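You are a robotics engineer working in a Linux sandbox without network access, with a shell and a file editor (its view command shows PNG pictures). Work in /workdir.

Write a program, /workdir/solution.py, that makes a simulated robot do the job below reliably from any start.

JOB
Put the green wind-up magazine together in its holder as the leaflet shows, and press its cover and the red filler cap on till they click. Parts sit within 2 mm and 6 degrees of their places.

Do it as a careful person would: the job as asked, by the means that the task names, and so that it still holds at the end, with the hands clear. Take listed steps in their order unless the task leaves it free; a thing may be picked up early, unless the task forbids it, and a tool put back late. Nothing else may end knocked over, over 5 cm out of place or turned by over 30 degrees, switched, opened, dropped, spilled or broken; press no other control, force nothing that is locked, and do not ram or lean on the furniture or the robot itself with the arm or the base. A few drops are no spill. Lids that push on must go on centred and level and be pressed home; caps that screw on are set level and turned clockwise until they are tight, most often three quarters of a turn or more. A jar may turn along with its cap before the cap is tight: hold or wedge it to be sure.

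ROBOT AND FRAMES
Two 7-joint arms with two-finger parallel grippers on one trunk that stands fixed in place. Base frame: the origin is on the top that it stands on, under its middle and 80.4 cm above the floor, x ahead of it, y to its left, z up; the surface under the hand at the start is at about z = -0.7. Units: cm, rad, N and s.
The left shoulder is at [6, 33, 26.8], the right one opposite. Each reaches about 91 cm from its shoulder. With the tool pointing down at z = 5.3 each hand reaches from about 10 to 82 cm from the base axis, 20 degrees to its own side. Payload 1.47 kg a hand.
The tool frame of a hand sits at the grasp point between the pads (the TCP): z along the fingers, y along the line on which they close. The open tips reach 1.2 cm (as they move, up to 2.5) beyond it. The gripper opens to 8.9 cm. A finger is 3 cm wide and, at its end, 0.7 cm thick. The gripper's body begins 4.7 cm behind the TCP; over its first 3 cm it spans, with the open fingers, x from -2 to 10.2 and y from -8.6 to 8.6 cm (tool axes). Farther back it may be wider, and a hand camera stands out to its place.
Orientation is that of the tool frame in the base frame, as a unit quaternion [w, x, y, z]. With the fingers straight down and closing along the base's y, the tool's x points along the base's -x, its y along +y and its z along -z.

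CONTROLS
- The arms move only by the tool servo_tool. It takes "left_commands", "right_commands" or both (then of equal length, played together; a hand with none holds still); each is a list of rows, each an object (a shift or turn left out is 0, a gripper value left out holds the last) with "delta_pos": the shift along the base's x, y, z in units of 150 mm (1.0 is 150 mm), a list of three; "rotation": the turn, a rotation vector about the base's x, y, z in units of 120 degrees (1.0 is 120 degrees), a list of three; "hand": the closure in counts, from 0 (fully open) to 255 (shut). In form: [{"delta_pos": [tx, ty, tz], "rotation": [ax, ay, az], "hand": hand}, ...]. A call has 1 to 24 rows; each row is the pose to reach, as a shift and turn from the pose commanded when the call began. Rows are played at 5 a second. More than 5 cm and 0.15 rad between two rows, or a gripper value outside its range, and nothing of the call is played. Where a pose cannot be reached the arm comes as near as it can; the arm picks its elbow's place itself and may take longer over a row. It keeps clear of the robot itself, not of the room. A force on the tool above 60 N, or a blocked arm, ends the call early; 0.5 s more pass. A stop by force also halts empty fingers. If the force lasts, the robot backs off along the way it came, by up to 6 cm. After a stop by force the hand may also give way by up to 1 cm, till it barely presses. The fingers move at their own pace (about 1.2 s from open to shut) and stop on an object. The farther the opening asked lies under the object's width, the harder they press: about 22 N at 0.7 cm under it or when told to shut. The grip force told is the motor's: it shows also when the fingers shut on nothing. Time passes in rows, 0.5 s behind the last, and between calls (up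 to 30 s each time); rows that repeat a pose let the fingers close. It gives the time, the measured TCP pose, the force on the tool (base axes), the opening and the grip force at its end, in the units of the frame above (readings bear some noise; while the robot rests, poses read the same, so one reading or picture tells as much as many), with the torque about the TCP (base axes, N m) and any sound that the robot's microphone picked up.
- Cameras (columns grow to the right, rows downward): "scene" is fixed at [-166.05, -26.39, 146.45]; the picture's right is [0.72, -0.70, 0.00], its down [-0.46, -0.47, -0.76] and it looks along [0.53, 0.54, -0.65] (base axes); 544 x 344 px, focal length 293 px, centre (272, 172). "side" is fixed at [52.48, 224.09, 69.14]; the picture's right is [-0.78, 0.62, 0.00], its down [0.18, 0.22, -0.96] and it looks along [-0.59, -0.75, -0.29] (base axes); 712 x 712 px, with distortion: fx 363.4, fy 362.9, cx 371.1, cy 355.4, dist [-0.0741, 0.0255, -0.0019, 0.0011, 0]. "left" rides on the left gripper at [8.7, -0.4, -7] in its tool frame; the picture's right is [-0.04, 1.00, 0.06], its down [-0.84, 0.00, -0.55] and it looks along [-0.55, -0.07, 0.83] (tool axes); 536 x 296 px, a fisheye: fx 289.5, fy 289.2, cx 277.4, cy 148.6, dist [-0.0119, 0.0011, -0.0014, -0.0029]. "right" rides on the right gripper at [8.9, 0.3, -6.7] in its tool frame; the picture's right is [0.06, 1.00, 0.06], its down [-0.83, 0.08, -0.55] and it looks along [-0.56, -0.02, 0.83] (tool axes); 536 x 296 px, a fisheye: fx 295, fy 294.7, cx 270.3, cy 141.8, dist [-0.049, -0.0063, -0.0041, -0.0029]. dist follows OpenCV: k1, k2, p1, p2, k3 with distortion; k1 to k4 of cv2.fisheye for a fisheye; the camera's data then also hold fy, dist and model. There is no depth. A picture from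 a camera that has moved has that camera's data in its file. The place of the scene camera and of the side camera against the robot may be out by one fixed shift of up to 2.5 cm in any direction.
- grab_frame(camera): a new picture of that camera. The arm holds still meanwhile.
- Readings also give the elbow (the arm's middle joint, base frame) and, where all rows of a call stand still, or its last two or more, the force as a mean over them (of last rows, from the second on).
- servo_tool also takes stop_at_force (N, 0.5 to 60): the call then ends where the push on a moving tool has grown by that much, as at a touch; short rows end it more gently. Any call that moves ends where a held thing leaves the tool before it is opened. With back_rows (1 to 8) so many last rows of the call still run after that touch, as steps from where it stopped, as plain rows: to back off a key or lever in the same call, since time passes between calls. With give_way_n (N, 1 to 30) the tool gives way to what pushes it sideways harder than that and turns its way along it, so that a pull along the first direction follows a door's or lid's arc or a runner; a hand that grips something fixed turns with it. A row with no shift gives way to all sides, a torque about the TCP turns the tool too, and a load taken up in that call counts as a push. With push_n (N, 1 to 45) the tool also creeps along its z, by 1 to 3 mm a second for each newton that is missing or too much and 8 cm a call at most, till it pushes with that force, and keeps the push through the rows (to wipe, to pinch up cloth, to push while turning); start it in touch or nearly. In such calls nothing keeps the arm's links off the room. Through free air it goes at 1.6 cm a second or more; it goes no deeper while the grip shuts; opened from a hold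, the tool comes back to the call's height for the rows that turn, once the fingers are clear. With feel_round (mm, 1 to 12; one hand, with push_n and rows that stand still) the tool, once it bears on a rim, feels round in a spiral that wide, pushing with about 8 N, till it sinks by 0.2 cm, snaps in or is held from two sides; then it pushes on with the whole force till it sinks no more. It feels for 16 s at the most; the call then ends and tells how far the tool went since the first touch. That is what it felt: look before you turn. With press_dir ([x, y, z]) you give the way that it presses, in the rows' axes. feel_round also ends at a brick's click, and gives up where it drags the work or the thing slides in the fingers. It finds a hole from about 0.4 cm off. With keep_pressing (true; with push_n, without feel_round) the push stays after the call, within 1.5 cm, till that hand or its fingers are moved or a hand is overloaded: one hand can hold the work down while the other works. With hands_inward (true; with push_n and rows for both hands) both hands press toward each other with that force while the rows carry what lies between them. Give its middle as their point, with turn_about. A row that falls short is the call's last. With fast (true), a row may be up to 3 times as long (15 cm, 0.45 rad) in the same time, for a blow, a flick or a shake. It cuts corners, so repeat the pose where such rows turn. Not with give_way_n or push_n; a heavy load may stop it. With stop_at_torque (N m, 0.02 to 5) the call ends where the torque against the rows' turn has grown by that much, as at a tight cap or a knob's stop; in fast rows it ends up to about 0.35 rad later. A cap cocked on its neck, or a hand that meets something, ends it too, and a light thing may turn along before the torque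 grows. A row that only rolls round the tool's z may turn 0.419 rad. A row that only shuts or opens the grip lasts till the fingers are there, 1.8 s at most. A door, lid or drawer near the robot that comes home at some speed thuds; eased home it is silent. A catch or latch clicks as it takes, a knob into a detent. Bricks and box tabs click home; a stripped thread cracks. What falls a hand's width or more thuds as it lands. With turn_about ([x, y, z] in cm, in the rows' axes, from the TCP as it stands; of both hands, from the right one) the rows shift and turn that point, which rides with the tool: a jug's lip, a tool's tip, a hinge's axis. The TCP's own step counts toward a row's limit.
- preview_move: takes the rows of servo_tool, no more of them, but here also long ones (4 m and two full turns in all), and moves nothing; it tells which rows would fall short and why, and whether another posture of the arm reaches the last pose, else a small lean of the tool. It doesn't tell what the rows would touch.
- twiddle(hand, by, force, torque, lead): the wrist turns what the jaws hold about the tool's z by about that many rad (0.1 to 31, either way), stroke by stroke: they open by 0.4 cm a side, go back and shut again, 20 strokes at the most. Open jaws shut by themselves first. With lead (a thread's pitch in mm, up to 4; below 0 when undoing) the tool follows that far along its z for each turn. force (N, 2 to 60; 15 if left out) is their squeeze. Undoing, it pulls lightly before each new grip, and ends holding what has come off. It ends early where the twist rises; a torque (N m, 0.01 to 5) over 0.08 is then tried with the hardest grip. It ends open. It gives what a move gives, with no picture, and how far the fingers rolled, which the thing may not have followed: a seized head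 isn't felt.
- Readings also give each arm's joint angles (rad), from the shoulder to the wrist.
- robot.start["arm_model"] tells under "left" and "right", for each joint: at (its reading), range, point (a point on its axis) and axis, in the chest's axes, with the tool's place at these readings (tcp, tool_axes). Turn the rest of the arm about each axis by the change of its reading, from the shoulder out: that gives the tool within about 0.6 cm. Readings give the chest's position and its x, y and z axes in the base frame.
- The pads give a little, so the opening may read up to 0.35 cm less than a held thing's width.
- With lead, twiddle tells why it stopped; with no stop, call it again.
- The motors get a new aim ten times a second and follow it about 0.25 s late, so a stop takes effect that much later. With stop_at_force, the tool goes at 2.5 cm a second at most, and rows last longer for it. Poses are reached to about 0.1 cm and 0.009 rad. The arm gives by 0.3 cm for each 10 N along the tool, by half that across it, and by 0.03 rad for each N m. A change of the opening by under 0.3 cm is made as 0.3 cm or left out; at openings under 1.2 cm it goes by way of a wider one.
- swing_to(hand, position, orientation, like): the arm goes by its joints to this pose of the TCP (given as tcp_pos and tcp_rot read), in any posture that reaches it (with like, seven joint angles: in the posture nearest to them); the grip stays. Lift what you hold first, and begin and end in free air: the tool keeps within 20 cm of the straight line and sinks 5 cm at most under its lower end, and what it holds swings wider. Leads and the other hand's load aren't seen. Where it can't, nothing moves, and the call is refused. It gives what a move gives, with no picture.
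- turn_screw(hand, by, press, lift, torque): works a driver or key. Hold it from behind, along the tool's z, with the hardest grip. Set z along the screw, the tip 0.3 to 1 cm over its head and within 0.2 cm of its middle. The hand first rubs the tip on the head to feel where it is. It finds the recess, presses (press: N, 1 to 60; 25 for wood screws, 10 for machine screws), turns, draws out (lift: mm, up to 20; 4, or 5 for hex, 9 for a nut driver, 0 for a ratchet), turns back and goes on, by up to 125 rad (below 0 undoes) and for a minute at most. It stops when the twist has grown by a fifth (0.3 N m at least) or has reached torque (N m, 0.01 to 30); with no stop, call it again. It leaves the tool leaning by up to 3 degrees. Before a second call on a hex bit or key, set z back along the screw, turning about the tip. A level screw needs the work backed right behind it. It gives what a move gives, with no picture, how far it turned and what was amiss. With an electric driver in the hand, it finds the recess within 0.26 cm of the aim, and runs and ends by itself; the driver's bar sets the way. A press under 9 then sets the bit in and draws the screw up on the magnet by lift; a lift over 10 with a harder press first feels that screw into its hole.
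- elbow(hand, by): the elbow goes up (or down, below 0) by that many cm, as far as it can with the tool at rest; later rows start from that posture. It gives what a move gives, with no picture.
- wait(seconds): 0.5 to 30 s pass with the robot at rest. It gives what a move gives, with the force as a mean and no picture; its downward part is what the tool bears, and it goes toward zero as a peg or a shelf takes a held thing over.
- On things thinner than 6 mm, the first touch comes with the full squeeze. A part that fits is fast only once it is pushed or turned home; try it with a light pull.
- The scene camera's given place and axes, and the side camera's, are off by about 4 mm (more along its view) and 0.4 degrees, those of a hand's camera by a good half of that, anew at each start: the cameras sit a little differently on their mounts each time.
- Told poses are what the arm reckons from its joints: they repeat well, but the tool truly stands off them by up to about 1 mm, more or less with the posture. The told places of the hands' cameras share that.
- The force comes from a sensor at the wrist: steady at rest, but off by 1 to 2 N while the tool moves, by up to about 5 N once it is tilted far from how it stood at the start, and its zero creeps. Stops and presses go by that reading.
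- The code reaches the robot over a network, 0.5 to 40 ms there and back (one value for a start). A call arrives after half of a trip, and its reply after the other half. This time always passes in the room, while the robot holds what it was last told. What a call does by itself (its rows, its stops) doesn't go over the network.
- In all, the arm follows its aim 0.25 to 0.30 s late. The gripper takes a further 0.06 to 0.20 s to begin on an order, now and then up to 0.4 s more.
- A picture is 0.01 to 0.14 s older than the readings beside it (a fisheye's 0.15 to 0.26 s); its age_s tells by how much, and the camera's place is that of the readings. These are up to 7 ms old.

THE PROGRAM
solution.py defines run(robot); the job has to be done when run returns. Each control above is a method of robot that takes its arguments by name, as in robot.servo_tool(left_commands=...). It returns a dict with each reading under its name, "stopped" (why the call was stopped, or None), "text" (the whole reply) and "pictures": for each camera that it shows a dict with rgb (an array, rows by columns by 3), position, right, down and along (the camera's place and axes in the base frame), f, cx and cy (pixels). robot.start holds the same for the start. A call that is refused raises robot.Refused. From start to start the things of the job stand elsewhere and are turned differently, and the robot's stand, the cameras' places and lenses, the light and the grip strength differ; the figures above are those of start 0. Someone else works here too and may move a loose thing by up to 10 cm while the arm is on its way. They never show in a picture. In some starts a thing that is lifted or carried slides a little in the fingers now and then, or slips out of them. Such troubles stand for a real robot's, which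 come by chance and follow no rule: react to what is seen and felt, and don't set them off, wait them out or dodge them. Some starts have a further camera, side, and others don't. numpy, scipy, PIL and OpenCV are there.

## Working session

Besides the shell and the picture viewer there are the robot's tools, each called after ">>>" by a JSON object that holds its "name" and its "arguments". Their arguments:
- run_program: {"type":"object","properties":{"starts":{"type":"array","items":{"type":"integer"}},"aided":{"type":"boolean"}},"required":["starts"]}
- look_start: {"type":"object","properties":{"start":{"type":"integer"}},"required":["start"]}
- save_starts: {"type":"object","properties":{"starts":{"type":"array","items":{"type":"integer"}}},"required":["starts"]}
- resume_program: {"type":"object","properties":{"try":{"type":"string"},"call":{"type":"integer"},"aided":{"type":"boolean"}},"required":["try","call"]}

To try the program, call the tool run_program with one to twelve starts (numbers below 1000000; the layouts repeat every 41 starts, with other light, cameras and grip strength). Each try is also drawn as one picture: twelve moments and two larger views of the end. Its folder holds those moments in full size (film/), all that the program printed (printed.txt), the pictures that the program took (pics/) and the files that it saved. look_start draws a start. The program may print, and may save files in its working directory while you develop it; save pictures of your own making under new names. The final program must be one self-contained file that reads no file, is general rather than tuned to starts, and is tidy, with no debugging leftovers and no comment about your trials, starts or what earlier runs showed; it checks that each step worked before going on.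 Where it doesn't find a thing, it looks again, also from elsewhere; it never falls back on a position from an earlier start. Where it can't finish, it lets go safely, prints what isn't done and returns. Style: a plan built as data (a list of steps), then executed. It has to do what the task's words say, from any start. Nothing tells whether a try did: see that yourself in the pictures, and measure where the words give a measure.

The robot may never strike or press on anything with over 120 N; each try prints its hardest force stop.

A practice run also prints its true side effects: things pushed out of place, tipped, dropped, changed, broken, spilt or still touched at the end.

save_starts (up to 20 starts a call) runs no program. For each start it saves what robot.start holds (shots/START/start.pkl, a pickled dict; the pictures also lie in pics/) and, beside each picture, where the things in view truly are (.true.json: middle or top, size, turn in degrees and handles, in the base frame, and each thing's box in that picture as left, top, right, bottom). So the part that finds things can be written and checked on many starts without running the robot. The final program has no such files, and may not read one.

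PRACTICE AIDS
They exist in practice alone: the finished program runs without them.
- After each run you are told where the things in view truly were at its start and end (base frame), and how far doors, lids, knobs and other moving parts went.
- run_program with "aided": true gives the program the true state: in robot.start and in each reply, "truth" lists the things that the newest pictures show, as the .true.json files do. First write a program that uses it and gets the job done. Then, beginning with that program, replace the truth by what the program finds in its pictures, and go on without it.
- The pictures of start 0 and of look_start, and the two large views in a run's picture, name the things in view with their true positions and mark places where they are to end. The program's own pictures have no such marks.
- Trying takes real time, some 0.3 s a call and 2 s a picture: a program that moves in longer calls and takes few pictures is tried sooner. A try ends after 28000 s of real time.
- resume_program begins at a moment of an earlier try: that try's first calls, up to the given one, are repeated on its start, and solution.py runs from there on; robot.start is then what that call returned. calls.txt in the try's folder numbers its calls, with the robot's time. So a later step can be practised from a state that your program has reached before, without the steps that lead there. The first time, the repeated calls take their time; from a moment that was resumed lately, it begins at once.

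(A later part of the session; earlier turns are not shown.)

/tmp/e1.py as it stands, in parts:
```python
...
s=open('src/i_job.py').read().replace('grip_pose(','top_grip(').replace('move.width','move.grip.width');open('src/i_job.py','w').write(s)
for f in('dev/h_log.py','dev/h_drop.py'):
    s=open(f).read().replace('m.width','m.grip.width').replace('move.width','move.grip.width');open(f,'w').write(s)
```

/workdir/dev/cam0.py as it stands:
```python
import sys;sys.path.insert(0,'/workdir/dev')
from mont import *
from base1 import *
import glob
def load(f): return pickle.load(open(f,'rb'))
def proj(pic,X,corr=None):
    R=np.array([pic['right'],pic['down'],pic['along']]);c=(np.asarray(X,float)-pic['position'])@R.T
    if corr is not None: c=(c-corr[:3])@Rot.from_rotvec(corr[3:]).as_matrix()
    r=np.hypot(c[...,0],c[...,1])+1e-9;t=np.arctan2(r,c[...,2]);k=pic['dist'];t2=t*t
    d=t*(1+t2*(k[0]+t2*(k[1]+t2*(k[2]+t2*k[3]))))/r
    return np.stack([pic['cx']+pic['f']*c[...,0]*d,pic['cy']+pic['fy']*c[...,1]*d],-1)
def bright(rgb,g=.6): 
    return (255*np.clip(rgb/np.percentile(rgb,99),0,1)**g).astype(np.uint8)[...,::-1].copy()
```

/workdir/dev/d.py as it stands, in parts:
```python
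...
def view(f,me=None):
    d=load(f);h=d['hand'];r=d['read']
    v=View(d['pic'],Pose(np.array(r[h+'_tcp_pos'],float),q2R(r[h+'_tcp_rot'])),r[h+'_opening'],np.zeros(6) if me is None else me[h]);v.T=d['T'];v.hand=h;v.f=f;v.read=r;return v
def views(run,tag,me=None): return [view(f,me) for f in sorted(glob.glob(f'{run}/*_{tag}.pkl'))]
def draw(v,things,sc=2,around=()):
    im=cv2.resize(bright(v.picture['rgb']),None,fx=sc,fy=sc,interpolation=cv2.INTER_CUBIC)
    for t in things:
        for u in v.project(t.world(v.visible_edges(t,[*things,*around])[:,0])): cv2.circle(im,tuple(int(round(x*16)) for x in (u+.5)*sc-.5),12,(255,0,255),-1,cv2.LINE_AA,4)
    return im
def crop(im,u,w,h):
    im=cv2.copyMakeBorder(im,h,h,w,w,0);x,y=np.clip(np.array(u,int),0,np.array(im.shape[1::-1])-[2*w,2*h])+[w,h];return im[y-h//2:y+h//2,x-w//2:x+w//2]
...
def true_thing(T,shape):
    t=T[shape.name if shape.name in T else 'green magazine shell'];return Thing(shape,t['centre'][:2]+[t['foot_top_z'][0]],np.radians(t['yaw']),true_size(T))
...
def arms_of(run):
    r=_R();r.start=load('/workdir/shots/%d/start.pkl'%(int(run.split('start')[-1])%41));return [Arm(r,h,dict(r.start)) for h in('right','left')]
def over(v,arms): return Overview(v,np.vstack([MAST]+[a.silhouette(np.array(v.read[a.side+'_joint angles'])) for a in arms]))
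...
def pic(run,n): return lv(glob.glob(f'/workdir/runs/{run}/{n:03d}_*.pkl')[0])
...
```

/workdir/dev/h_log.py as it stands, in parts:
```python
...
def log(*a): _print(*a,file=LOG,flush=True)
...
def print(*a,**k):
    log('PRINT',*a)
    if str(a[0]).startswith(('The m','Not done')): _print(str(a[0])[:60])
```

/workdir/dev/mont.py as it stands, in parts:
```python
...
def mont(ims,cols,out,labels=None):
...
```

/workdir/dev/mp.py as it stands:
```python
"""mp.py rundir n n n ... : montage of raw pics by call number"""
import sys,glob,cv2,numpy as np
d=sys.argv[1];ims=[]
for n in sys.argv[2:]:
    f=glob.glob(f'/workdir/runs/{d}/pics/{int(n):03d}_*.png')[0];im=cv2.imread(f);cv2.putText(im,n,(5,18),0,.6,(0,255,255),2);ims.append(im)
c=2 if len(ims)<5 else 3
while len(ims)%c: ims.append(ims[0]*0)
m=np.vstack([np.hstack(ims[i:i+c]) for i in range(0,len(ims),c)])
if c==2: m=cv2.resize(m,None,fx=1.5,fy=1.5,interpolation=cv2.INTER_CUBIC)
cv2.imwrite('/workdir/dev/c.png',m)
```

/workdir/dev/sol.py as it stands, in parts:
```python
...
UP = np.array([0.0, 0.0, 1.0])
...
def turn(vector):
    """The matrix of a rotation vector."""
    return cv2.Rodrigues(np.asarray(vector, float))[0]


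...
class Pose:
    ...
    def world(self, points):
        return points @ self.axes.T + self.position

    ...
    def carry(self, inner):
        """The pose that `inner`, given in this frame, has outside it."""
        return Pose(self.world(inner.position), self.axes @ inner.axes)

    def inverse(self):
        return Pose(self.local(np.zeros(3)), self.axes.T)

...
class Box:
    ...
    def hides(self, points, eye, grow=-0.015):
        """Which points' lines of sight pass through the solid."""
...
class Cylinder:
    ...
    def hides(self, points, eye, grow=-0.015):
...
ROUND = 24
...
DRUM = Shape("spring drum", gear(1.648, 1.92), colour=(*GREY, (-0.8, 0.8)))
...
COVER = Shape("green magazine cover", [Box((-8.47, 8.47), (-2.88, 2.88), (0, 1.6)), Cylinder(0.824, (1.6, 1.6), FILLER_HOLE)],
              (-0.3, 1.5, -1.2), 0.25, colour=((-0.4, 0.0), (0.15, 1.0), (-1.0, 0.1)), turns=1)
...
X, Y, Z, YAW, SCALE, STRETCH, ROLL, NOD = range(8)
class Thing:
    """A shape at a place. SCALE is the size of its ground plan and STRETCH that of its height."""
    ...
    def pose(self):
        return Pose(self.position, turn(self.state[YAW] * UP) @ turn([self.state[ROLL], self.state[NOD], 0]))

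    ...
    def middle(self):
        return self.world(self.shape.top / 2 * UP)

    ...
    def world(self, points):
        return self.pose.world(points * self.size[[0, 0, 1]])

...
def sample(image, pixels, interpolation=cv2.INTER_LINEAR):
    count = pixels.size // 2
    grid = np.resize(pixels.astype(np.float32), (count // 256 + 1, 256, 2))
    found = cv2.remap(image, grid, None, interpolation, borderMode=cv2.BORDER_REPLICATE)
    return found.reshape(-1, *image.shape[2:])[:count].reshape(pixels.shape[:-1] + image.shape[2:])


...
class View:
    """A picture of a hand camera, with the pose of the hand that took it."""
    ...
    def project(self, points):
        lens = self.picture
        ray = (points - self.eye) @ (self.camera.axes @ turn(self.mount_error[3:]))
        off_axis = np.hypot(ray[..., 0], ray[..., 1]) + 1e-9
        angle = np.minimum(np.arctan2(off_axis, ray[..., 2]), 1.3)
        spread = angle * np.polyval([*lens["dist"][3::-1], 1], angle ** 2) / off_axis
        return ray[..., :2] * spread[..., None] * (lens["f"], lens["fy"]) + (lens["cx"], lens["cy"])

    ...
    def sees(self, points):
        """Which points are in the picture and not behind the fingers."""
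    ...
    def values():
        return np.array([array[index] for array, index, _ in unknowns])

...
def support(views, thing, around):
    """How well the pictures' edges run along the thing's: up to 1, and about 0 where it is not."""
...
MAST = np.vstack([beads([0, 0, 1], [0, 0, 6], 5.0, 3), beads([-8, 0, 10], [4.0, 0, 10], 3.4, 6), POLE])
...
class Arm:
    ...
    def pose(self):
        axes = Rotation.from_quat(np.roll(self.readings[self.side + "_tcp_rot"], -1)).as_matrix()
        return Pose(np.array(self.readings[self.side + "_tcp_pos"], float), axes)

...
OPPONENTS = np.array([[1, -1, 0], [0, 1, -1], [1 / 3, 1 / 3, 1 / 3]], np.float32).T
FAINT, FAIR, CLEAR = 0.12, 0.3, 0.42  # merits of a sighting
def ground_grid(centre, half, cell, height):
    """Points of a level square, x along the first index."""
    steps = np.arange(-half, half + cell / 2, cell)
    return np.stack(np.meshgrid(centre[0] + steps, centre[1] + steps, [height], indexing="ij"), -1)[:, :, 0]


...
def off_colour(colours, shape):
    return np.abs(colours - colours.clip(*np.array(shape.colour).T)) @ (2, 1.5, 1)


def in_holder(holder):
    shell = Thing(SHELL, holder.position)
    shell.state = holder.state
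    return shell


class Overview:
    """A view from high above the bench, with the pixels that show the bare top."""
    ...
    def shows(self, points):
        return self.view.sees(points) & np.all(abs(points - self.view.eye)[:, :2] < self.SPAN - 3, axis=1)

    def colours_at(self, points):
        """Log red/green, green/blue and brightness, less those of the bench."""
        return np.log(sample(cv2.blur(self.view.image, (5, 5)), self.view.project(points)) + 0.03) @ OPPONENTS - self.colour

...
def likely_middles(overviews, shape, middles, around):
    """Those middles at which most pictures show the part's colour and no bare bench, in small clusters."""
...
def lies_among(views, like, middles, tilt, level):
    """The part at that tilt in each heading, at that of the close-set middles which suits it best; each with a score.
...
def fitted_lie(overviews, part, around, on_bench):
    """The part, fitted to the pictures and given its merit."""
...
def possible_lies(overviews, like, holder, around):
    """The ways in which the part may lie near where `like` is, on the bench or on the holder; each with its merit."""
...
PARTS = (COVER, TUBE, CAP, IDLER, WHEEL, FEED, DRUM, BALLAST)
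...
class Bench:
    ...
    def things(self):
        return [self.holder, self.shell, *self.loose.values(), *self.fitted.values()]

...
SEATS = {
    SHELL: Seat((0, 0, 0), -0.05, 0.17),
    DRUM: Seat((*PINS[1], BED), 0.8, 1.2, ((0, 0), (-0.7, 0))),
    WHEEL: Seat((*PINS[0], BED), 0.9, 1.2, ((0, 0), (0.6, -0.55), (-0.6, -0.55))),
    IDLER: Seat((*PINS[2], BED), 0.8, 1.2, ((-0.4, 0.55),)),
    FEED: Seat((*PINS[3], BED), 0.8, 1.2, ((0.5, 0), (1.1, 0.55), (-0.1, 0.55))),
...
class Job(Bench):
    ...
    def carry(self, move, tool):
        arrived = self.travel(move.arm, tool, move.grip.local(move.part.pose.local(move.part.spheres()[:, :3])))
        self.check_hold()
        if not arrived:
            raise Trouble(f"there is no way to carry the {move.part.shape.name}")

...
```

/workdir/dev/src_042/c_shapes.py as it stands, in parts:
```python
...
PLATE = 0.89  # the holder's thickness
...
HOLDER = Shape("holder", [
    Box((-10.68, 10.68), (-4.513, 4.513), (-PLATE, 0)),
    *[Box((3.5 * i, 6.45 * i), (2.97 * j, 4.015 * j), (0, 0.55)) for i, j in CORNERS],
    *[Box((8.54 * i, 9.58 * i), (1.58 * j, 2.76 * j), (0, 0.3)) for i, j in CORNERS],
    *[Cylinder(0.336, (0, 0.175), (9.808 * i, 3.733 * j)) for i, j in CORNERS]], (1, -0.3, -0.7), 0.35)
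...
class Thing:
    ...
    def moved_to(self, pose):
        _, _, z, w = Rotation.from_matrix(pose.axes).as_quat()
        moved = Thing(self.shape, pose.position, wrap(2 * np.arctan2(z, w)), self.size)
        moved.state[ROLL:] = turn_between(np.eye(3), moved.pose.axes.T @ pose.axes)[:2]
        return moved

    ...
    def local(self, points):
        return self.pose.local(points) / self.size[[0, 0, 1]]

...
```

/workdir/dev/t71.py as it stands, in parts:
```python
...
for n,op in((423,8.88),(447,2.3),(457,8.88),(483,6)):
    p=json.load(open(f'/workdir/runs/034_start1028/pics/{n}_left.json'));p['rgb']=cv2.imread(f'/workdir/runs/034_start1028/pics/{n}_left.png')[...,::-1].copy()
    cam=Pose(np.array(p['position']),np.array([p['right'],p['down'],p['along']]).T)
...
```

```bash
cd /workdir/dev; ls -d ../runs/*/ | while read d; do n=$(ls $d/*_over.pkl 2>/dev/null | wc -l); [ $n -gt 0 ] && echo -n "$(basename $d | sed s/_start/:/) "; done; echo; cat t25.py; df -h /workdir | tail -1
```

```text
009:0 009:27 010:1 010:2 010:29 010:3 010:31 010:4 010:5 010:6 010:7 010:8 010:9 011:5 012:1 012:5 013:0 013:27 013:33 013:4 013:6 013:7 016:47 016:48 016:52 016:56 016:63 016:65 016:69 016:71 016:73 016:74 016:75 016:78 018:48 018:52 018:56 018:68 018:69 018:70 018:71 018:72 018:73 018:74 018:75 018:76 019:113 019:84 019:85 019:87 019:90 019:91 019:92 019:94 019:95 019:96 019:98 019:99 020:125 020:128 020:131 020:133 020:135 020:136 020:139 020:140 020:141 020:142 020:143 020:154 022:182 022:185 022:187 022:189 022:190 023:192 023:200 023:202 023:203 023:204 023:217 023:223 023:230 024:246 024:258 024:264 024:267 024:269 024:271 024:272 024:274 024:282 024:284 024:285 024:286 025:288 025:289 025:290 025:291 025:292 025:293 025:294 025:295 025:296 025:298 025:300 026:301 026:302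 026:303 026:304 026:306 026:307 026:309 026:311 026:314 026:316 026:317 026:318 027:319 027:320 027:321 027:322 028:319 028:320 028:321 030:1003 030:1005 030:1007 030:1008 030:1010 030:1011 032:1012 032:1017 032:1021 033:1003 033:1008 033:1009 033:1012 033:1017 033:1021 036:1024 036:1027 036:1028 036:1030 039:1025 039:1029 039:1032 039:1033 040:1025 040:1029 040:1033 041:1029 041:1032 041:1034 044:1043 044:1046 044:1047 
"""survey detection benchmark: merit of best, error; and best false merit (true place excluded)"""
from d import *
from multiprocessing import Pool
def go(run):
    r=prep(run)
    if not r: return ''
    O,h,T=r;out=[];found=[h,in_holder(h)];lev=h.world(-PLATE*UP)[2];t=time.process_time()
    for sh in PARTS:
        if sh.name not in T: continue
        c=np.array(T[sh.name]['centre']);far=lambda p:1.*(np.linalg.norm(p-h.position)>45)+.25*(sh is BALLAST and abs(p[0]-6)<8.5 and abs(abs(p[1])-33)<7)
        like=Thing(sh,lev*UP,0,h.size)
        for o in O: s=Overview.spot_part(o,like);o.spot_part=lambda l,s=s:s
        m,p=find_part(O,like,found,far);e=np.hypot(*(p.position-c)[:2]) if p else 99
        mf,_=find_part(O,like,found+[true_thing(T,sh)],lambda p:max(far(p),1.*(np.hypot(*(p-c)[:2])<3)))
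        out.append('%2.0f/%2.0f%s'%(100*m,100*max(mf,0),'!' if e>1.2 else ' '))
        if m>FAINT: found.append(p)
    return run[-12:]+' '+' '.join(out)
if __name__=='__main__':
    cv2.setNumThreads(1)
    for l in Pool(2).imap(go,sorted(r for p in sys.argv[1:] for r in glob.glob('/workdir/runs/'+p) if os.path.isdir(r))): print(l,flush=True)
/dev/vda        252G   15G   67G  19% /
```

```bash
cd /workdir/dev; cat > t74.py <<'E'
"""colour + bare stats of true parts in survey views"""
from d import *
from multiprocessing import Pool
def go(run):
    V=views(run,'first')+views(run,'over')
    if len(V)<5: return []
    A=arms_of(run);O=[over(v,A) for v in V];T=V[-1].T;out=[]
    for sh in PARTS:
        if sh.name not in T: continue
        C=[]
        for o in O:
            if sh.name not in o.view.T: continue
            w=true_thing({**T,sh.name:o.view.T[sh.name]},sh);w.state[Z]-=.1
            if not o.shows(w.middle[None])[0]: continue
            cell=.4 if sh is COVER else .2
            g=ground_grid(w.position,18*cell*2,cell,w.world(sh.solids[0].high)[2]);px=o.view.project(g);seen=o.view.sees(g)
            col=np.log(sample(o.view.image,px)+.03)@OPPONENTS-o.colour
            c=cv2.GaussianBlur(col,(0,0),.5*sh.solids[0].high[1]/cell)[36,36]
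            b=(sample(o.bare,px)*seen)[18:54,18:54].sum()/max(1,seen[18:54,18:54].sum())
            r=np.hypot(*(g-w.position)[...,:2].transpose(2,0,1));R=np.hypot(*sh.solids[:2][-1].high[:2]) if sh.turns<ROUND else sh.solids[1].radius
            ring=(r>R+.8)&(r<R+3)&seen
            C.append([*c,b,np.median(col[ring][:,2]) if ring.any() else 0])
        if C: out.append((os.path.basename(run),sh.name,np.median(C,0),len(C)))
    return out
if __name__=='__main__':
    cv2.setNumThreads(1)
    R={}
    for r in sorted(glob.glob('/workdir/runs/*_start*')):
        if os.path.isdir(r) and len(glob.glob(r+'/*_over.pkl'))>3: R[r.split('start')[-1]]=r
    pickle.dump(list(R.values()),open('surveys.p','wb'))
    S=[x for l in Pool(2).imap(go,R.values()) for x in l];pickle.dump(S,open('cols.p','wb'))
    for sh in PARTS:
        E=[s for s in S if s[1]==sh.name];C=np.array([s[2] for s in E]);print(sh.name,len(E),sh.colour)
        print('  min',C.min(0),'p2',np.percentile(C,2,0),'p98',np.percentile(C,98,0),'max',C.max(0))
        off=off_colour(C[:,:3],sh)+(.35-C[:,3].clip(0,.35))
        for k in np.argsort(-off)[:3]: print('    ',E[k][0],C[k],'pen %.2f'%off[k])
E
time OMP_NUM_THREADS=1 python t74.py
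```

```text
green magazine cover 128 ((-0.4, 0.0), (0.15, 1.0), (-1.0, 0.1))
  min [-0.21  0.16 -1.05  0.17 -0.62] p2 [-0.2   0.18 -0.92  0.2  -0.57] p98 [-0.02  0.66 -0.22  0.49  0.1 ] max [-0.    0.74 -0.18  0.53  0.12]
     023_start202 [-0.12  0.37 -0.6   0.17 -0.54] pen 0.18
     026_start316 [-0.12  0.55 -0.62  0.19 -0.28] pen 0.16
     024_start272 [-0.08  0.35 -0.62  0.19 -0.62] pen 0.16
orange feed tube 128 ((0.2, 1.1), (0.35, 2.5), (-0.9, 0.5))
  min [ 0.3   0.08 -0.94  0.17 -0.35] p2 [ 0.35  0.19 -0.87  0.43 -0.31] p98 [ 0.73  1.82 -0.02  0.69  0.1 ] max [0.75 2.16 0.2  0.7  0.12]
     023_start200 [ 0.38  0.08 -0.55  0.54 -0.12] pen 0.41
     028_start321 [ 0.38  0.13 -0.24  0.52 -0.21] pen 0.32
     026_start304 [ 0.64  0.18 -0.25  0.69  0.12] pen 0.26
red filler cap 128 ((0.45, 2.5), (-1.2, 0.9), (-1.8, 0.2))
  min [ 0.42 -0.49 -1.55  0.15 -0.89] p2 [ 0.52 -0.38 -1.48  0.31 -0.71] p98 [ 1.34  0.83 -0.18  0.87  0.14] max [ 1.54  1.   -0.12  0.87  0.16]
     013_start6 [ 1.29  0.31 -1.55  0.15 -0.89] pen 0.20
     018_start69 [ 1.12  1.   -1.41  0.67 -0.65] pen 0.15
     025_start293 [ 1.54  0.03 -1.54  0.28 -0.75] pen 0.07
idler gear 128 ((-1.3, -0.05), (-1.6, -0.22), (-1.6, 0.4))
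  min [-0.56 -0.67 -1.4   0.33 -0.86] p2 [-0.48 -0.64 -1.31  0.41 -0.62] p98 [-0.12 -0.24 -0.17  0.89  0.1 ] max [-0.09 -0.21 -0.01  0.91  0.13]
     022_start187 [-0.5  -0.57 -1.37  0.33 -0.78] pen 0.02
     030_start1007 [-0.46 -0.67 -1.14  0.34 -0.52] pen 0.01
     026_start318 [-0.11 -0.21 -0.14  0.85  0.02] pen 0.01
winding wheel 128 ((-0.15, 0.15), (-0.25, 0.3), (-2.0, -0.5))
  min [-0.04 -0.13 -2.46  0.07 -0.87] p2 [-0.02 -0.11 -2.17  0.23 -0.67] p98 [ 0.15  0.22 -0.73  0.78  0.14] max [ 0.17  0.26 -0.61  0.8   0.17]
     044_start1047 [ 0.15  0.14 -2.46  0.23 -0.81] pen 0.58
     026_start309 [ 0.08  0.1  -2.3   0.07 -0.87] pen 0.58
     016_start63 [ 0.11  0.12 -2.19  0.24 -0.72] pen 0.30
feed gear 128 ((-0.15, 0.15), (-0.25, 0.3), (-0.6, 0.8))
  min [-0.08 -0.14 -0.52  0.22 -0.73] p2 [-0.06 -0.08 -0.33  0.4  -0.59] p98 [0.08 0.17 0.41 0.87 0.09] max [0.1  0.2  0.45 0.87 0.11]
     025_start288 [ 0.08  0.11 -0.52  0.22 -0.73] pen 0.13
     013_start0 [ 0.06  0.12 -0.33  0.66 -0.57] pen 0.00
     012_start1 [-0.05  0.2  -0.34  0.51 -0.69] pen 0.00
spring drum 128 ((-0.15, 0.15), (-0.25, 0.3), (-0.8, 0.8))
  min [-0.22 -0.21 -0.7   0.15 -0.71] p2 [-0.11 -0.18 -0.42  0.36 -0.61] p98 [0.06 0.12 0.56 0.73 0.13] max [0.12 0.18 0.75 0.75 0.16]
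     018_start75 [ 0.03  0.04 -0.32  0.15 -0.56] pen 0.20
     023_start192 [-0.22 -0.01  0.52  0.63 -0.12] pen 0.13
     025_start293 [ 0.12  0.02 -0.38  0.33 -0.59] pen 0.02
ballast weight 128 ((-0.15, 0.15), (-0.25, 0.3), (-1.1, 0.8))
  min [-0.11 -0.19 -1.05  0.19 -0.64] p2 [-0.08 -0.18 -0.91  0.32 -0.61] p98 [0.09 0.16 0.26 0.75 0.11] max [0.13 0.21 0.3  0.78 0.21]
     033_start1008 [ 0.04  0.1  -0.9   0.19 -0.64] pen 0.16
     016_start78 [ 0.06  0.01 -0.87  0.22 -0.61] pen 0.13
     025_start294 [ 0.07 -0.07 -1.05  0.3  -0.56] pen 0.05
real	0m27.464s
user	0m46.890s
sys	0m4.911s
```

```bash
cd /workdir/dev; cat > t75.py <<'E'
"""t75.py tag : t25 on all distinct surveys -> det_TAG.txt"""
from t25 import *
if __name__=='__main__':
    cv2.setNumThreads(1)
    with open(f'det_{sys.argv[1]}.txt','w') as f:
        for l in Pool(2).imap(go,pickle.load(open('surveys.p','rb'))): print(l,file=f,flush=True)
E
cat > t76.py <<'E'
import sys,re,numpy as np
N='cover tube cap idler wheel feed drum ballast'.split()
for tag in sys.argv[1:]:
    R=[(l.split()[0],re.findall(r'(-?\d+)/ ?(\d+)(!?)',l[12:])) for l in open(f'det_{tag}.txt') if l.strip()];R=[r for r in R if len(r[1])==8]
    print(tag,len(R))
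    for k,n in enumerate(N):
        m=np.array([[int(r[1][k][0]),int(r[1][k][1]),r[1][k][2]=='!'] for r in R]);ok=m[:,2]==0
        print('  %-8s true p5 %2.0f min %2.0f  <CLEAR %2d  false p90 %2.0f max %2.0f >CLEAR %d  wrong:'%(n,np.percentile(m[ok,0],5),m[ok,0].min(),(m[ok,0]<42).sum(),np.percentile(m[:,1],90),m[:,1].max(),(m[:,1]>42).sum()),' '.join(R[i][0].split('start')[-1]+':%d'%m[i,0] for i in np.where(~ok)[0]))
E
(OMP_NUM_THREADS=1 nohup python t75.py base > /dev/null 2>&1 &); cd ..; python dev/mp.py 043_start1043 193 197 201 205 208 212; ls runs/043_start1046/pics | grep png | tr '\n' ' ' | sed 's/_left.png/L/g;s/_right.png/R/g'; cat runs/043_start1046/printed.txt | cut -c1-150;  cat runs/043_start1043/printed.txt | cut -c1-150
```

```text
000L 000R 000_scene.png 000_side.png 009R 023R 031R 038R 044R 050R 057R 061R 064R 070R 075R 082R 089R 094R 117L 120L 125L 129L 134L 138L 143L 155L 161L 164L 170L 174L 187L 191L 197L 200L 206L 210L 222L 227L 232L 236L 241L 246L 258L 263L 269L 272L 287L 291L 295L 299L 303L 307L 311L 316L 320L 332L 336L 340L 345L 348L 353L 358L 370L 374L 380L 383L 388L 393L 404L 408L 412L 416L 419L 425L 433L 438L 442L 446L 449L 456L 459L 470L 476L 480L 483L 486L 491L 494L 497L 500L 504L 509L 513L 518L 523L 526L 529L 533L 537L 540L 550L 555L 559L 562L 566L 569L 573L 577L 587L 592L 596L 599L 602L 606L 610L 613L 623L 628L 632L 635L 638L 642L 646L 649L 655L 660L 664L 667L 670L 674L 678L 683L 686L 690L 693L 696L 700L 703L 706L 712L 717L 720L 724L 729L 734L 737L 742L 746L 749L 752L 755L 760L Trying to seat the feed gear: the feed gear is not in the fingers.
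Trying to lay the cover on: the green magazine cover is not in the fingers.
Trying to lay the cover on: the fingers could not close on the green magazine cover.
Trying to lay the cover on: the green magazine cover was not found.
Trying to lay the cover on: the fingers could not close on the green magazine cover.
Trying to lay the cover on: the fingers could not close on the green magazine cover.
Trying to lay the cover on: the fingers could not close on the green magazine cover.
Trying to lay the cover on: the green magazine cover is not where it was seen.
Trying to lay the cover on: the green magazine cover is not where it was seen.
Trying to lay the cover on: the green magazine cover was not found.
Trying to lay the cover on: the green magazine cover is not where it was seen.
Not done: lay the cover on; press the cover till it clicks; set the filler cap in; press the filler cap till it clicks.
Trying to seat the spring drum: the spring drum does not sit in its place.
Trying to seat the spring drum: the spring drum was not found.
Trying to seat the spring drum: the spring drum is not where it was seen.
Trying to seat the spring drum: there is no way to the spring drum.
Trying to seat the spring drum: no hand has room to take the spring drum.
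Trying to seat the spring drum: there is no way to the spring drum.
Trying to seat the spring drum: no hand has room to take the spring drum.
Trying to seat the spring drum: there is no way to the spring drum.
Trying to seat the spring drum: no hand has room to take the spring drum.
Trying to seat the spring drum: there is no way to the spring drum.
Not done: seat the spring drum; seat the winding wheel; seat the idler gear; seat the feed gear; seat the orange feed tube; seat the ballast weight; l
```

View /workdir/dev/c.png

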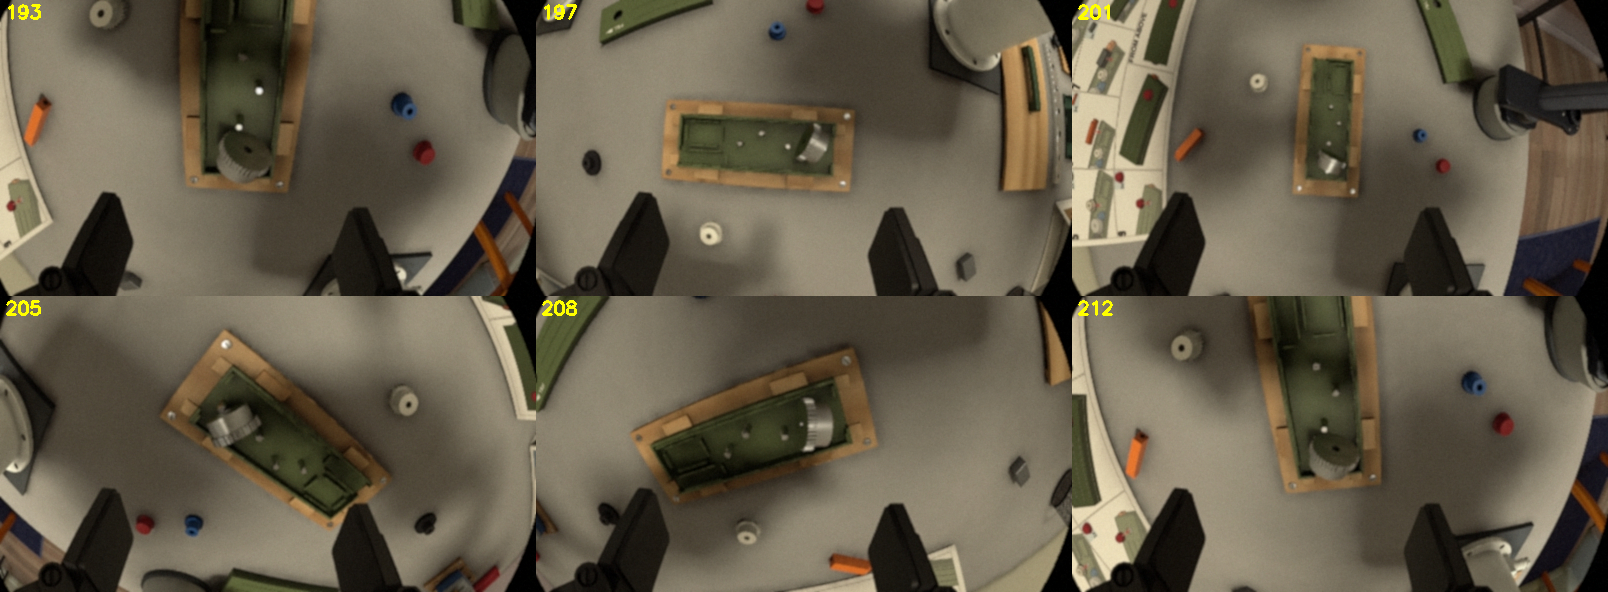

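```bash
cd /workdir/dev; cat >> d.py <<'E'
def raw(run,n,refrun,opening=8.88):
    """view from the png+json of an unaided run, with the calibration of a logged rerun"""
    import json
    f=glob.glob(f'/workdir/runs/{run}/pics/{n:03d}_*.png')[0];hand=f[:-4].split('_')[-1]
    if (refrun,hand) not in raw.c:
        N=len(glob.glob(f'/workdir/runs/{refrun}/*.pkl'));raw.c[refrun,hand]=next(r for r in(pic(refrun,k) for k in range(N,0,-1)) if r.hand==hand)
    ref=raw.c[refrun,hand];p=json.load(open(f[:-3]+'json'));p['rgb']=cv2.imread(f)[...,::-1].copy()
    cam=Pose(np.array(p['position']),np.array([p['right'],p['down'],p['along']]).T)
    v=View(p,cam.carry(ref.camera.inverse().carry(ref.tool)),opening,ref.mount_error);v.ref=ref;v.hand=hand;return v
raw.c={}
E
cat > t77.py <<'E'
from d import *
V=[raw('043_start1043',n,'044_start1043') for n in(197,201,205,208,212)]
h=V[0].ref.things['holder'];sh=in_holder(h);O=[Overview(v,MAST) for v in V]
last=Thing(DRUM,sh.world(np.array(SEATS[DRUM].at)),h.state[YAW],h.size);T=np.array([26.2,13,2.0])
for o in O: print(o.colours_at(T),off_colour(o.colours_at(T),DRUM),sample(o.bare,o.view.project(T[None])),[x.hides(T[None],o.view.eye,.3) for x in(h,sh)])
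t=time.time();R=sorted(possible_lies(O,last,h,[h,sh]),key=lambda p:-p.merit);print(time.time()-t)
for p in R[:8]: print('%.2f tilt %.0f'%(p.merit,np.degrees(p.tilt)),p.middle-T,p.pose.axes[:,2])
p=min(R[:8],key=lambda p:np.linalg.norm(p.middle-T)-3*p.merit)
mont([crop(draw(v,[p],3,[sh]),v.project(T)*3,360,300) for v in V],3,'c.png',list('abcde'))
E
OMP_NUM_THREADS=1 python t77.py; sed -n 175,194p ../runs/043_start1043/calls.txt | cut -c1-150
```

```text
[-0.01 -0.02  0.13] 0.0 [0] [array([False]), array([False])]
[-0.02 -0.03  0.37] 0.0 [0] [array([False]), array([False])]
[ 0.    0.03 -0.17] 0.0 [0] [array([False]), array([False])]
[-0.03 -0.05  0.49] 0.0 [0] [array([False]), array([False])]
[ 0.    0.25 -0.79] 0.0 [0] [array([False]), array([False])]
38.53878211975098
0.28 tilt 165 [-0.   -0.37  0.08] [ 0.24  0.11 -0.96]
0.27 tilt 161 [-0.03 -0.36  0.04] [ 0.31  0.09 -0.95]
0.26 tilt 165 [-0.43 -0.06 -1.2 ] [-0.12  0.22 -0.97]
0.26 tilt 159 [-0.41 -0.01 -1.17] [-0.1   0.34 -0.93]
0.25 tilt 49 [  0.34 -10.87  -0.81] [-0.12  0.75  0.65]
0.24 tilt 163 [-0.17 -0.12 -0.36] [ 0.13  0.26 -0.96]
0.23 tilt 22 [  0.4  -10.62  -1.41] [0.04 0.38 0.93]
0.23 tilt 17 [-0.19 -0.43  0.66] [ 0.09 -0.27  0.96]
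175 264.8 s swing_to
176 265.8 s wait
177 265.8 s grab_frame
178 271.7 s swing_to
179 272.7 s wait
180 272.7 s grab_frame
181 299.0 s swing_to
182 300.7 s swing_to
183 302.5 s swing_to
184 303.5 s wait
185 303.5 s grab_frame
186 305.8 s swing_to
187 307.9 s swing_to
188 308.9 s wait
189 308.9 s grab_frame
190 311.6 s swing_to
191 314.8 s swing_to
192 315.8 s wait
193 315.8 s grab_frame
194 318.1 s swing_to
```

View /workdir/dev/c.png

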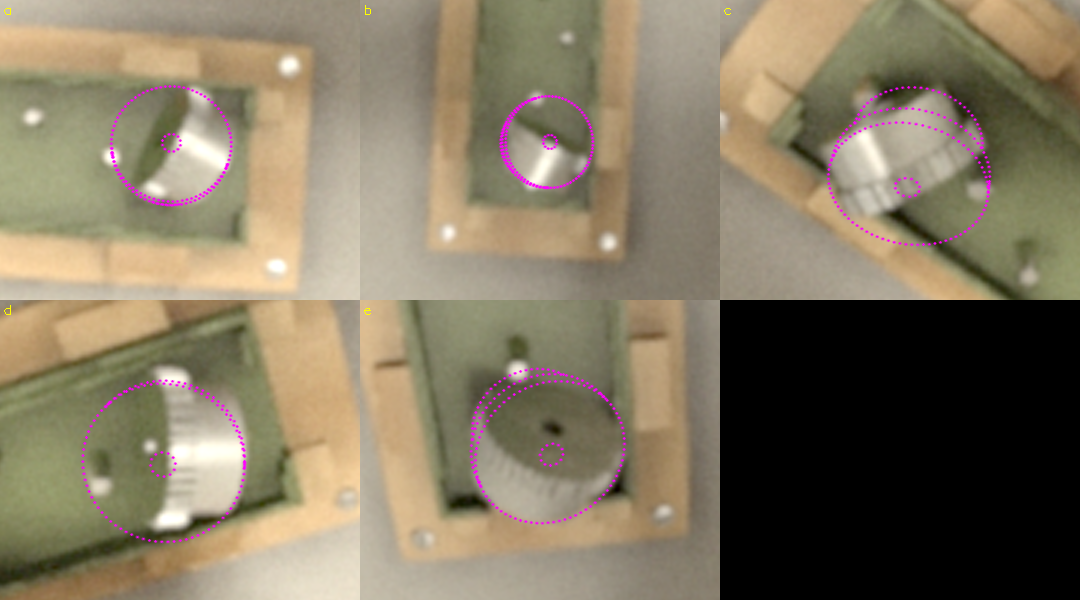

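```bash
cd /workdir/dev; cat ../src/b_solids.py; sed -n 1,55p ../src/c_shapes.py; cat > t78.py <<'E'
from d import *
V=[raw('043_start1043',n,'044_start1043') for n in(197,201,205,208,212)]
h=V[0].ref.things['holder'];sh=in_holder(h);O=[Overview(v,MAST) for v in V]
last=Thing(DRUM,sh.world(np.array(SEATS[DRUM].at)),h.state[YAW],h.size);T=np.array([26.2,13,2.0])
R=[]
for tilt in np.radians(range(60,131,10)):
  for hd in np.radians(range(0,360,12)):
    p=last.moved_to(Pose(T,turn(hd*UP)@turn([tilt,0,0])));p.state[:3]+=T-p.middle
    R.append((support(V,p,[h,sh]),p))
R=sorted(R,key=lambda r:-r[0])[:8]
for s,p in R:
    a=np.degrees(p.tilt);fitted_lie(O,p,[h,sh],False);print('%.2f -> %.2f sup %.2f tilt %.0f -> %.0f'%(s,p.merit,support(V,p,[h,sh]),a,np.degrees(p.tilt)),p.middle-T,p.pose.axes[:,2])
p=max((r[1] for r in R),key=lambda p:p.merit)
mont([crop(draw(v,[p],3,[sh]),v.project(T)*3,360,300) for v in V],3,'c.png',list('abcde'))
level=h.world(-PLATE*UP)[2]
raised = np.vstack([ground_grid(last.position, 11, 0.35, level + z).reshape(-1, 3) for z in np.arange(1.1, 5, 0.35)])
raised = raised[np.all(abs(h.local(raised)[:, :2]) < HOLDER.solids[0].high[:2] + 1.5, axis=1)]
C=likely_middles(O,DRUM,raised,[h,sh]);print(len(C),[len(c) for c in C])
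for tilt in np.radians([60,90,120]):
    G=sorted([g for c in C for g in lies_among(V,last,c,tilt,None)],key=lambda g:-g[0])
    for k,(s,q) in enumerate(G):
        if k<5 or (np.linalg.norm(q.middle-T)<1 and q.pose.axes[:,2]@p.pose.axes[:,2]>.85): print(round(tilt,1),k,'%.2f'%s,q.middle-T,q.pose.axes[:,2])
E
OMP_NUM_THREADS=1 python t78.py
```

```text
# ---------------------------------------------------------------- solids

class Box:
    def __init__(self, x, y, z):
        self.low, self.high = np.sort([x, y, z]).T.astype(float)

    def edges(self, eye, spacing):
        """Points on the edges that face the eye, their directions and, on the outline, the way out."""
        bounds = np.array([self.low, self.high])
        facing = np.array([eye < self.low, eye > self.high])
        found = []
        for axis, i, j in product(range(3), (0, 1), (0, 1)):
            a, b = (axis + 1) % 3, (axis + 2) % 3
            length = self.high[axis] - self.low[axis]
            if length < 0.3 or not (facing[i, a] or facing[j, b]):
                continue
            count = max(2, int(length / spacing))
            rows = np.zeros((count, 3, 3))
            rows[:, 0, axis] = self.low[axis] + length * (np.arange(count) + 0.7) / (count + 0.4)
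            rows[:, 0, a], rows[:, 0, b] = bounds[i, a], bounds[j, b]
            rows[:, 1, axis] = 1
            if facing[i, a] != facing[j, b]:
                rows[:, 2, a], rows[:, 2, b] = 2 * i - 1, 2 * j - 1
            found.append(rows)
        return np.concatenate(found) if found else np.zeros((0, 3, 3))

    def hides(self, points, eye, grow=-0.015):
        """Which points' lines of sight pass through the solid."""
        points = np.asfortranarray(points)  # for speed
        way = eye - points + 1e-9
        first, second = (self.low - grow - points) / way, (self.high + grow - points) / way
        enter, leave = np.minimum(first, second).max(-1), np.maximum(first, second).min(-1)
        return (enter < leave) & (leave > 0) & (enter < 1)


class Cylinder:
    """Stands upright; with no height it is a circle, such as the mouth of a hole."""

    def __init__(self, radius, z, at=(0, 0)):
        self.radius, self.at = radius, np.array(at, float)
        self.low, self.high = np.r_[self.at - radius, z[0]], np.r_[self.at + radius, z[1]]

    def edges(self, eye, spacing):
        count = max(12, int(2 * np.pi * self.radius / spacing))
        angles = 2 * np.pi * np.arange(count) / count
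        out = np.c_[np.cos(angles), np.sin(angles), np.zeros(count)]
        along = np.c_[-out[:, 1], out[:, 0], np.zeros(count)]
        toward = eye[:2] - self.at
        near = out[:, :2] @ toward > self.radius
        rim = np.r_[self.at, 0] + self.radius * out
        found = [np.stack([rim + self.high[2] * UP, along, out * ~near[:, None]], 1)]
        height = self.high[2] - self.low[2]
        if height > 0:
            found.append(np.stack([rim + self.low[2] * UP, along, out], 1)[near | (eye[2] < self.low[2])])
        if height > 0 and near.any():
            count = int(height / spacing)
            levels = self.low[2] + height * (np.arange(count) + 0.7) / (count + 0.4)
            for side in (-1, 1):
                angle = np.arctan2(*toward[::-1]) + side * np.arccos(self.radius / np.hypot(*toward))
                rows = np.zeros((count, 3, 3))
                rows[:, 2, :2] = np.cos(angle), np.sin(angle)
                rows[:, 0] = np.c_[self.at + self.radius * rows[:, 2, :2], levels]
                rows[:, 1] = UP
                found.append(rows)
        return np.concatenate(found)

    def hides(self, points, eye, grow=-0.015):
        if self.high[2] - self.low[2] + 2 * grow <= 0:
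            return np.zeros(len(points), bool)
        way = eye - points + 1e-9
        ends = np.array([self.low[2] - grow, self.high[2] + grow])
        enter, leave = np.sort((ends - points[:, 2:]) / way[:, 2:]).clip(0, 1).T
        flat, start = way[:, :2], points[:, :2] - self.at
        nearest = np.clip(-(start * flat).sum(1) / (flat * flat).sum(1), enter, leave)
        return (enter < leave) & (np.hypot(*(start + nearest[:, None] * flat).T) < self.radius + grow)
# ---------------------------------------------------------------- the kit

ROUND = 24


@dataclass(eq=False)
class Shape:
    """Solids at the kit's nominal size; the first is the one that is gripped."""
    name: str
    solids: list
    tint: tuple = None     # weights of the log colours that set it off from its ground
    spacing: float = 0.15  # of the points on its edges
    colour: tuple = None   # ranges of log red/green, green/blue and brightness, less those of the bench
    turns: int = ROUND     # in how many evenly spaced turns about the vertical it is the same

    @property
    def top(self):
        return self.solids[0].high[2]

    @property
    def tilts(self):
        """The turns about its x axis in which it can lie."""
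        body = self.solids[0]
        if self.turns == ROUND:
            disc = self.solids[1]
            return 0, np.pi / 2 + np.arctan2(disc.radius - body.radius, self.top - disc.high[2]), np.pi
        return (0,) if body.high[1] > self.top else np.pi / 2 * np.arange(4 // self.turns)


def gear(hub, disc):
    return [Cylinder(hub, (0.57, 1.875)), Cylinder(disc, (0, 0.57)), *[Cylinder(0.295, (z, z)) for z in (0, 1.875)]]


CORNERS = list(product((-1, 1), (-1, 1)))
PINS = [(-7.119, 0), (-3.483, 0), (-0.761, -1.144), (1.341, 0)]
FILLER_HOLE = (5.19, -0.19)
PLATE = 0.89  # the holder's thickness
FLOOR, BED, RIM, LIP, PIN_TOP = 0.25, 0.33, 1.06, 1.28, 2.08  # heights in the shell; the parts stand at BED

HOLDER = Shape("holder", [
    Box((-10.68, 10.68), (-4.513, 4.513), (-PLATE, 0)),
    *[Box((3.5 * i, 6.45 * i), (2.97 * j, 4.015 * j), (0, 0.55)) for i, j in CORNERS],
    *[Box((8.54 * i, 9.58 * i), (1.58 * j, 2.76 * j), (0, 0.3)) for i, j in CORNERS],
    *[Cylinder(0.336, (0, 0.175), (9.808 * i, 3.733 * j)) for i, j in CORNERS]], (1, -0.3, -0.7), 0.35)
SHELL = Shape("shell", [
    Box((-8.47, 8.47), (-2.89, 2.89), (0, FLOOR)),
    *[Box((-8.47, 8.47), (2.65 * j, 2.89 * j), (0, RIM)) for j in (-1, 1)],
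    *[Box((-8.47, -8.23), (1.35 * j, 2.89 * j), (0, RIM)) for j in (-1, 1)],
    Box((8.23, 8.47), (-2.89, 1.06), (0, RIM)), Box((8.0, 8.14), (-2.4, 0.6), (0, LIP)),
    Box((-6.8, 2.2), (2.46, 2.6), (0, LIP)), Box((-6.8, 7.6), (-2.6, -2.46), (0, LIP)),
    Box((3.42, 7.6), (0.9, 1.1), (0, 0.88)), Box((3.42, 7.6), (2.4, 2.6), (0, 0.88)),
    Box((3.9, 7.1), (0.3, 0.5), (0, 0.88)), Box((3.9, 7.1), (-2.22, -2.03), (0, 0.88)),
    Box((3.33, 3.53), (-1.65, -0.05), (0, 0.88)), Box((7.43, 7.65), (-1.65, -0.05), (0, 0.88)),
    *[Cylinder(0.2, (PIN_TOP, PIN_TOP), pin) for pin in PINS]], (-1.6, 1.6, 0), 0.3, turns=1)
GREY = (-0.15, 0.15), (-0.25, 0.3)
0.21 -> 0.47 sup 0.35 tilt 100 -> 100 [-0.03  0.14 -0.15] [ 0.33  0.93 -0.18]
0.21 -> 0.44 sup 0.36 tilt 110 -> 101 [-0.01  0.13 -0.1 ] [ 0.28  0.94 -0.2 ]
0.21 -> 0.48 sup 0.35 tilt 100 -> 100 [-0.03  0.14 -0.14] [ 0.33  0.93 -0.18]
0.19 -> 0.31 sup 0.23 tilt 120 -> 113 [-0.06 -0.1   0.12] [ 0.19  0.9  -0.4 ]
0.17 -> 0.27 sup 0.14 tilt 130 -> 125 [-0.15 -0.1  -0.04] [-0.82  0.05 -0.57]
0.17 -> 0.47 sup 0.35 tilt 110 -> 100 [-0.02  0.14 -0.14] [ 0.33  0.93 -0.18]
0.16 -> 0.30 sup 0.14 tilt 90 -> 88 [-0.09  0.02  0.1 ] [0.43 0.9  0.03]
0.15 -> 0.27 sup 0.15 tilt 130 -> 127 [-0.1  -0.09  0.01] [-0.79  0.13 -0.61]
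15 [38, 566, 843, 1058, 489, 122, 1348, 1713, 1812, 859, 48, 530, 393, 275, 42]
1.0 0 0.47 [ 1.14  0.44 -0.1 ] [0.55 0.67 0.5 ]
1.0 1 0.42 [-0.26 -0.26  1.3 ] [-0.71  0.5   0.5 ]
1.0 2 0.42 [  0.44 -10.76  -0.8 ] [-0.12  0.86  0.5 ]
1.0 3 0.41 [ 1.14  0.79 -0.45] [-0.63 -0.59  0.5 ]
1.0 4 0.41 [-0.26 -0.26  1.3 ] [-0.55  0.67  0.5 ]
1.6 0 0.59 [-3.06 -1.66 -0.45] [1.   0.07 0.  ]
1.6 1 0.57 [-2.71 -5.16 -0.45] [1.   0.07 0.  ]
1.6 2 0.56 [-2.01 -9.71  0.95] [1.   0.07 0.  ]
1.6 3 0.54 [ 3.59 -1.66  0.25] [1.   0.07 0.  ]
1.6 4 0.50 [  4.99 -10.06  -0.1 ] [-0.98 -0.2   0.  ]
1.6 23 0.40 [ 0.09  0.44 -0.45] [0.4  0.92 0.  ]
1.6 72 0.29 [ 0.44  0.09 -0.1 ] [0.63 0.78 0.  ]
2.1 0 0.46 [ 1.14  0.44 -1.15] [ 0.71  0.5  -0.5 ]
2.1 1 0.46 [-0.61 -2.01 -0.45] [ 0.86  0.06 -0.5 ]
2.1 2 0.45 [-0.26 -0.26  1.3 ] [ 0.77 -0.4  -0.5 ]
2.1 3 0.45 [-1.31 -9.36  0.6 ] [ 0.86  0.06 -0.5 ]
2.1 4 0.45 [-0.61  0.79 -0.8 ] [-0.35  0.79 -0.5 ]
```

View /workdir/dev/c.png

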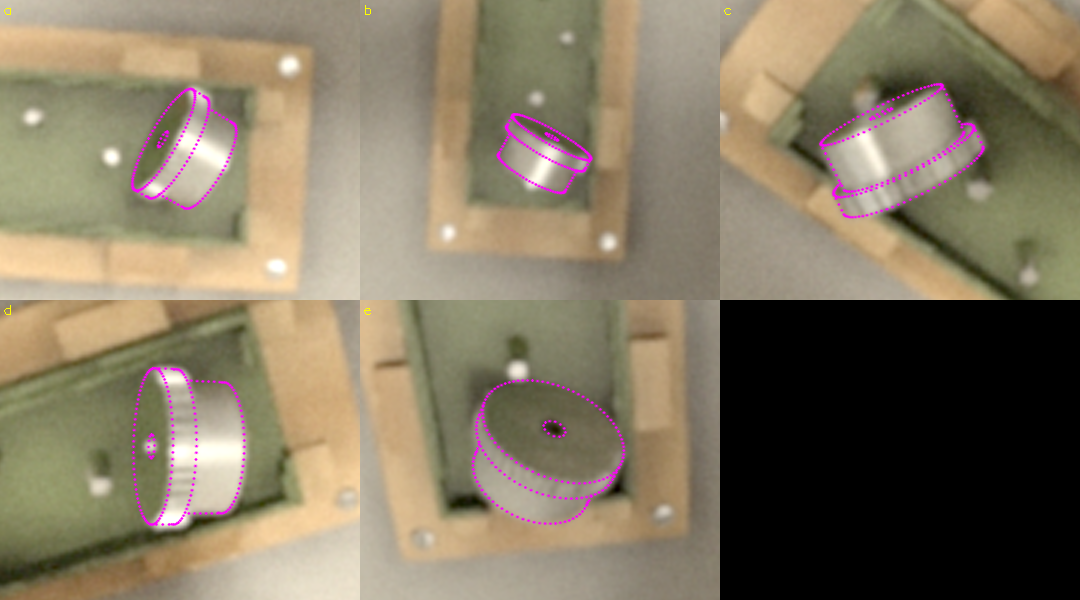

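```bash
cd /workdir; cat dev/cases.py dev/t42.py; python dev/mp.py 043_start1046 486 491 494 497 500 504 509 513 518 523 526 529
```

```text
"""examine cases from logs"""
from d import *
import re
def cases(pat='02[2-9]',per=1):
    out=[('019_start95','winding wheel',list(range(39,44))),('020_start135','spring drum',list(range(37,42)))];seen={}
    for run in sorted(glob.glob(f'/workdir/runs/{pat}_start*')):
        n=0;name=None;r=run.split('/')[-1]
        for l in open(run+'/log.txt'):
            m=re.search(r' pic (\d+)_(\w+)',l)
            if m: n=int(m[1]);tag=m[2]
            m=re.match(r'best_lie ([3-9])v',l)
            if m:
                name=[k for k in SH if k.replace(' gear','').endswith(tag)][0];t=pic(r,n).T[name];key=(r,name,tuple(np.round(t['centre'])),t['tilt']//10)
                seen[key]=seen.get(key,0)+1
                if seen[key]<=per: out.append((r,name,list(range(n-int(m[1])+1,n+1))))
    return out
def setup(case):
    run,name,ns=case;A=arms_of(run);V=[pic(run,n) for n in ns];O=[over(v,A) for v in V];v=V[-1];h=v.things['holder']
    return O,h,v.T[name],[t for k,t in v.things.items() if k!=name]
if __name__=='__main__':
    C=cases();pickle.dump(C,open('cases.p','wb'));ims=[];L=[]
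    for i,c in enumerate(C):
        V=[pic(c[0],n) for n in c[2][-3:]];T=V[-1].T[c[1]]
        print(i,c[0][-3:],c[1].split()[-2:][0],T['tilt'],end='; ')
        if T['tilt']>10:
            ims+=[crop(draw(w,[],2),w.project(np.array(T['centre']))*2,150,130) for w in V];L+=[f'{i}:{T["tilt"]}','','']
    mont(ims,9,'c.png',L)
from cases import *
from multiprocessing import Pool
C=load('cases.p')
def job(i):
    O,h,T,around=setup(C[i]);V=[o.view for o in O];sh=SH[C[i][1]];t=time.process_time();level=h.world(-PLATE*UP)[2]
    last=Thing(sh,np.array(T['centre'])+np.r_[COMPASS[i*13%72]*4,0],0,h.size);R=[]
    for p in all_lies(O[:int(os.environ.get('NV',9))],last,h,around):
        R.append(dict(share=p.merit,sup=support(V,p,around),free=getattr(p,'isfree',0),state=p.state,under=p.underside()-level,dt=np.degrees(p.tilt)-T['tilt'],tilt=np.degrees(p.tilt),dp=np.linalg.norm(T['centre']-p.middle)))
    return R,T['tilt'],time.process_time()-t
if __name__=='__main__':
    pickle.dump(Pool(2).map(job,range(len(C)),1),open('t42.p','wb'))
```

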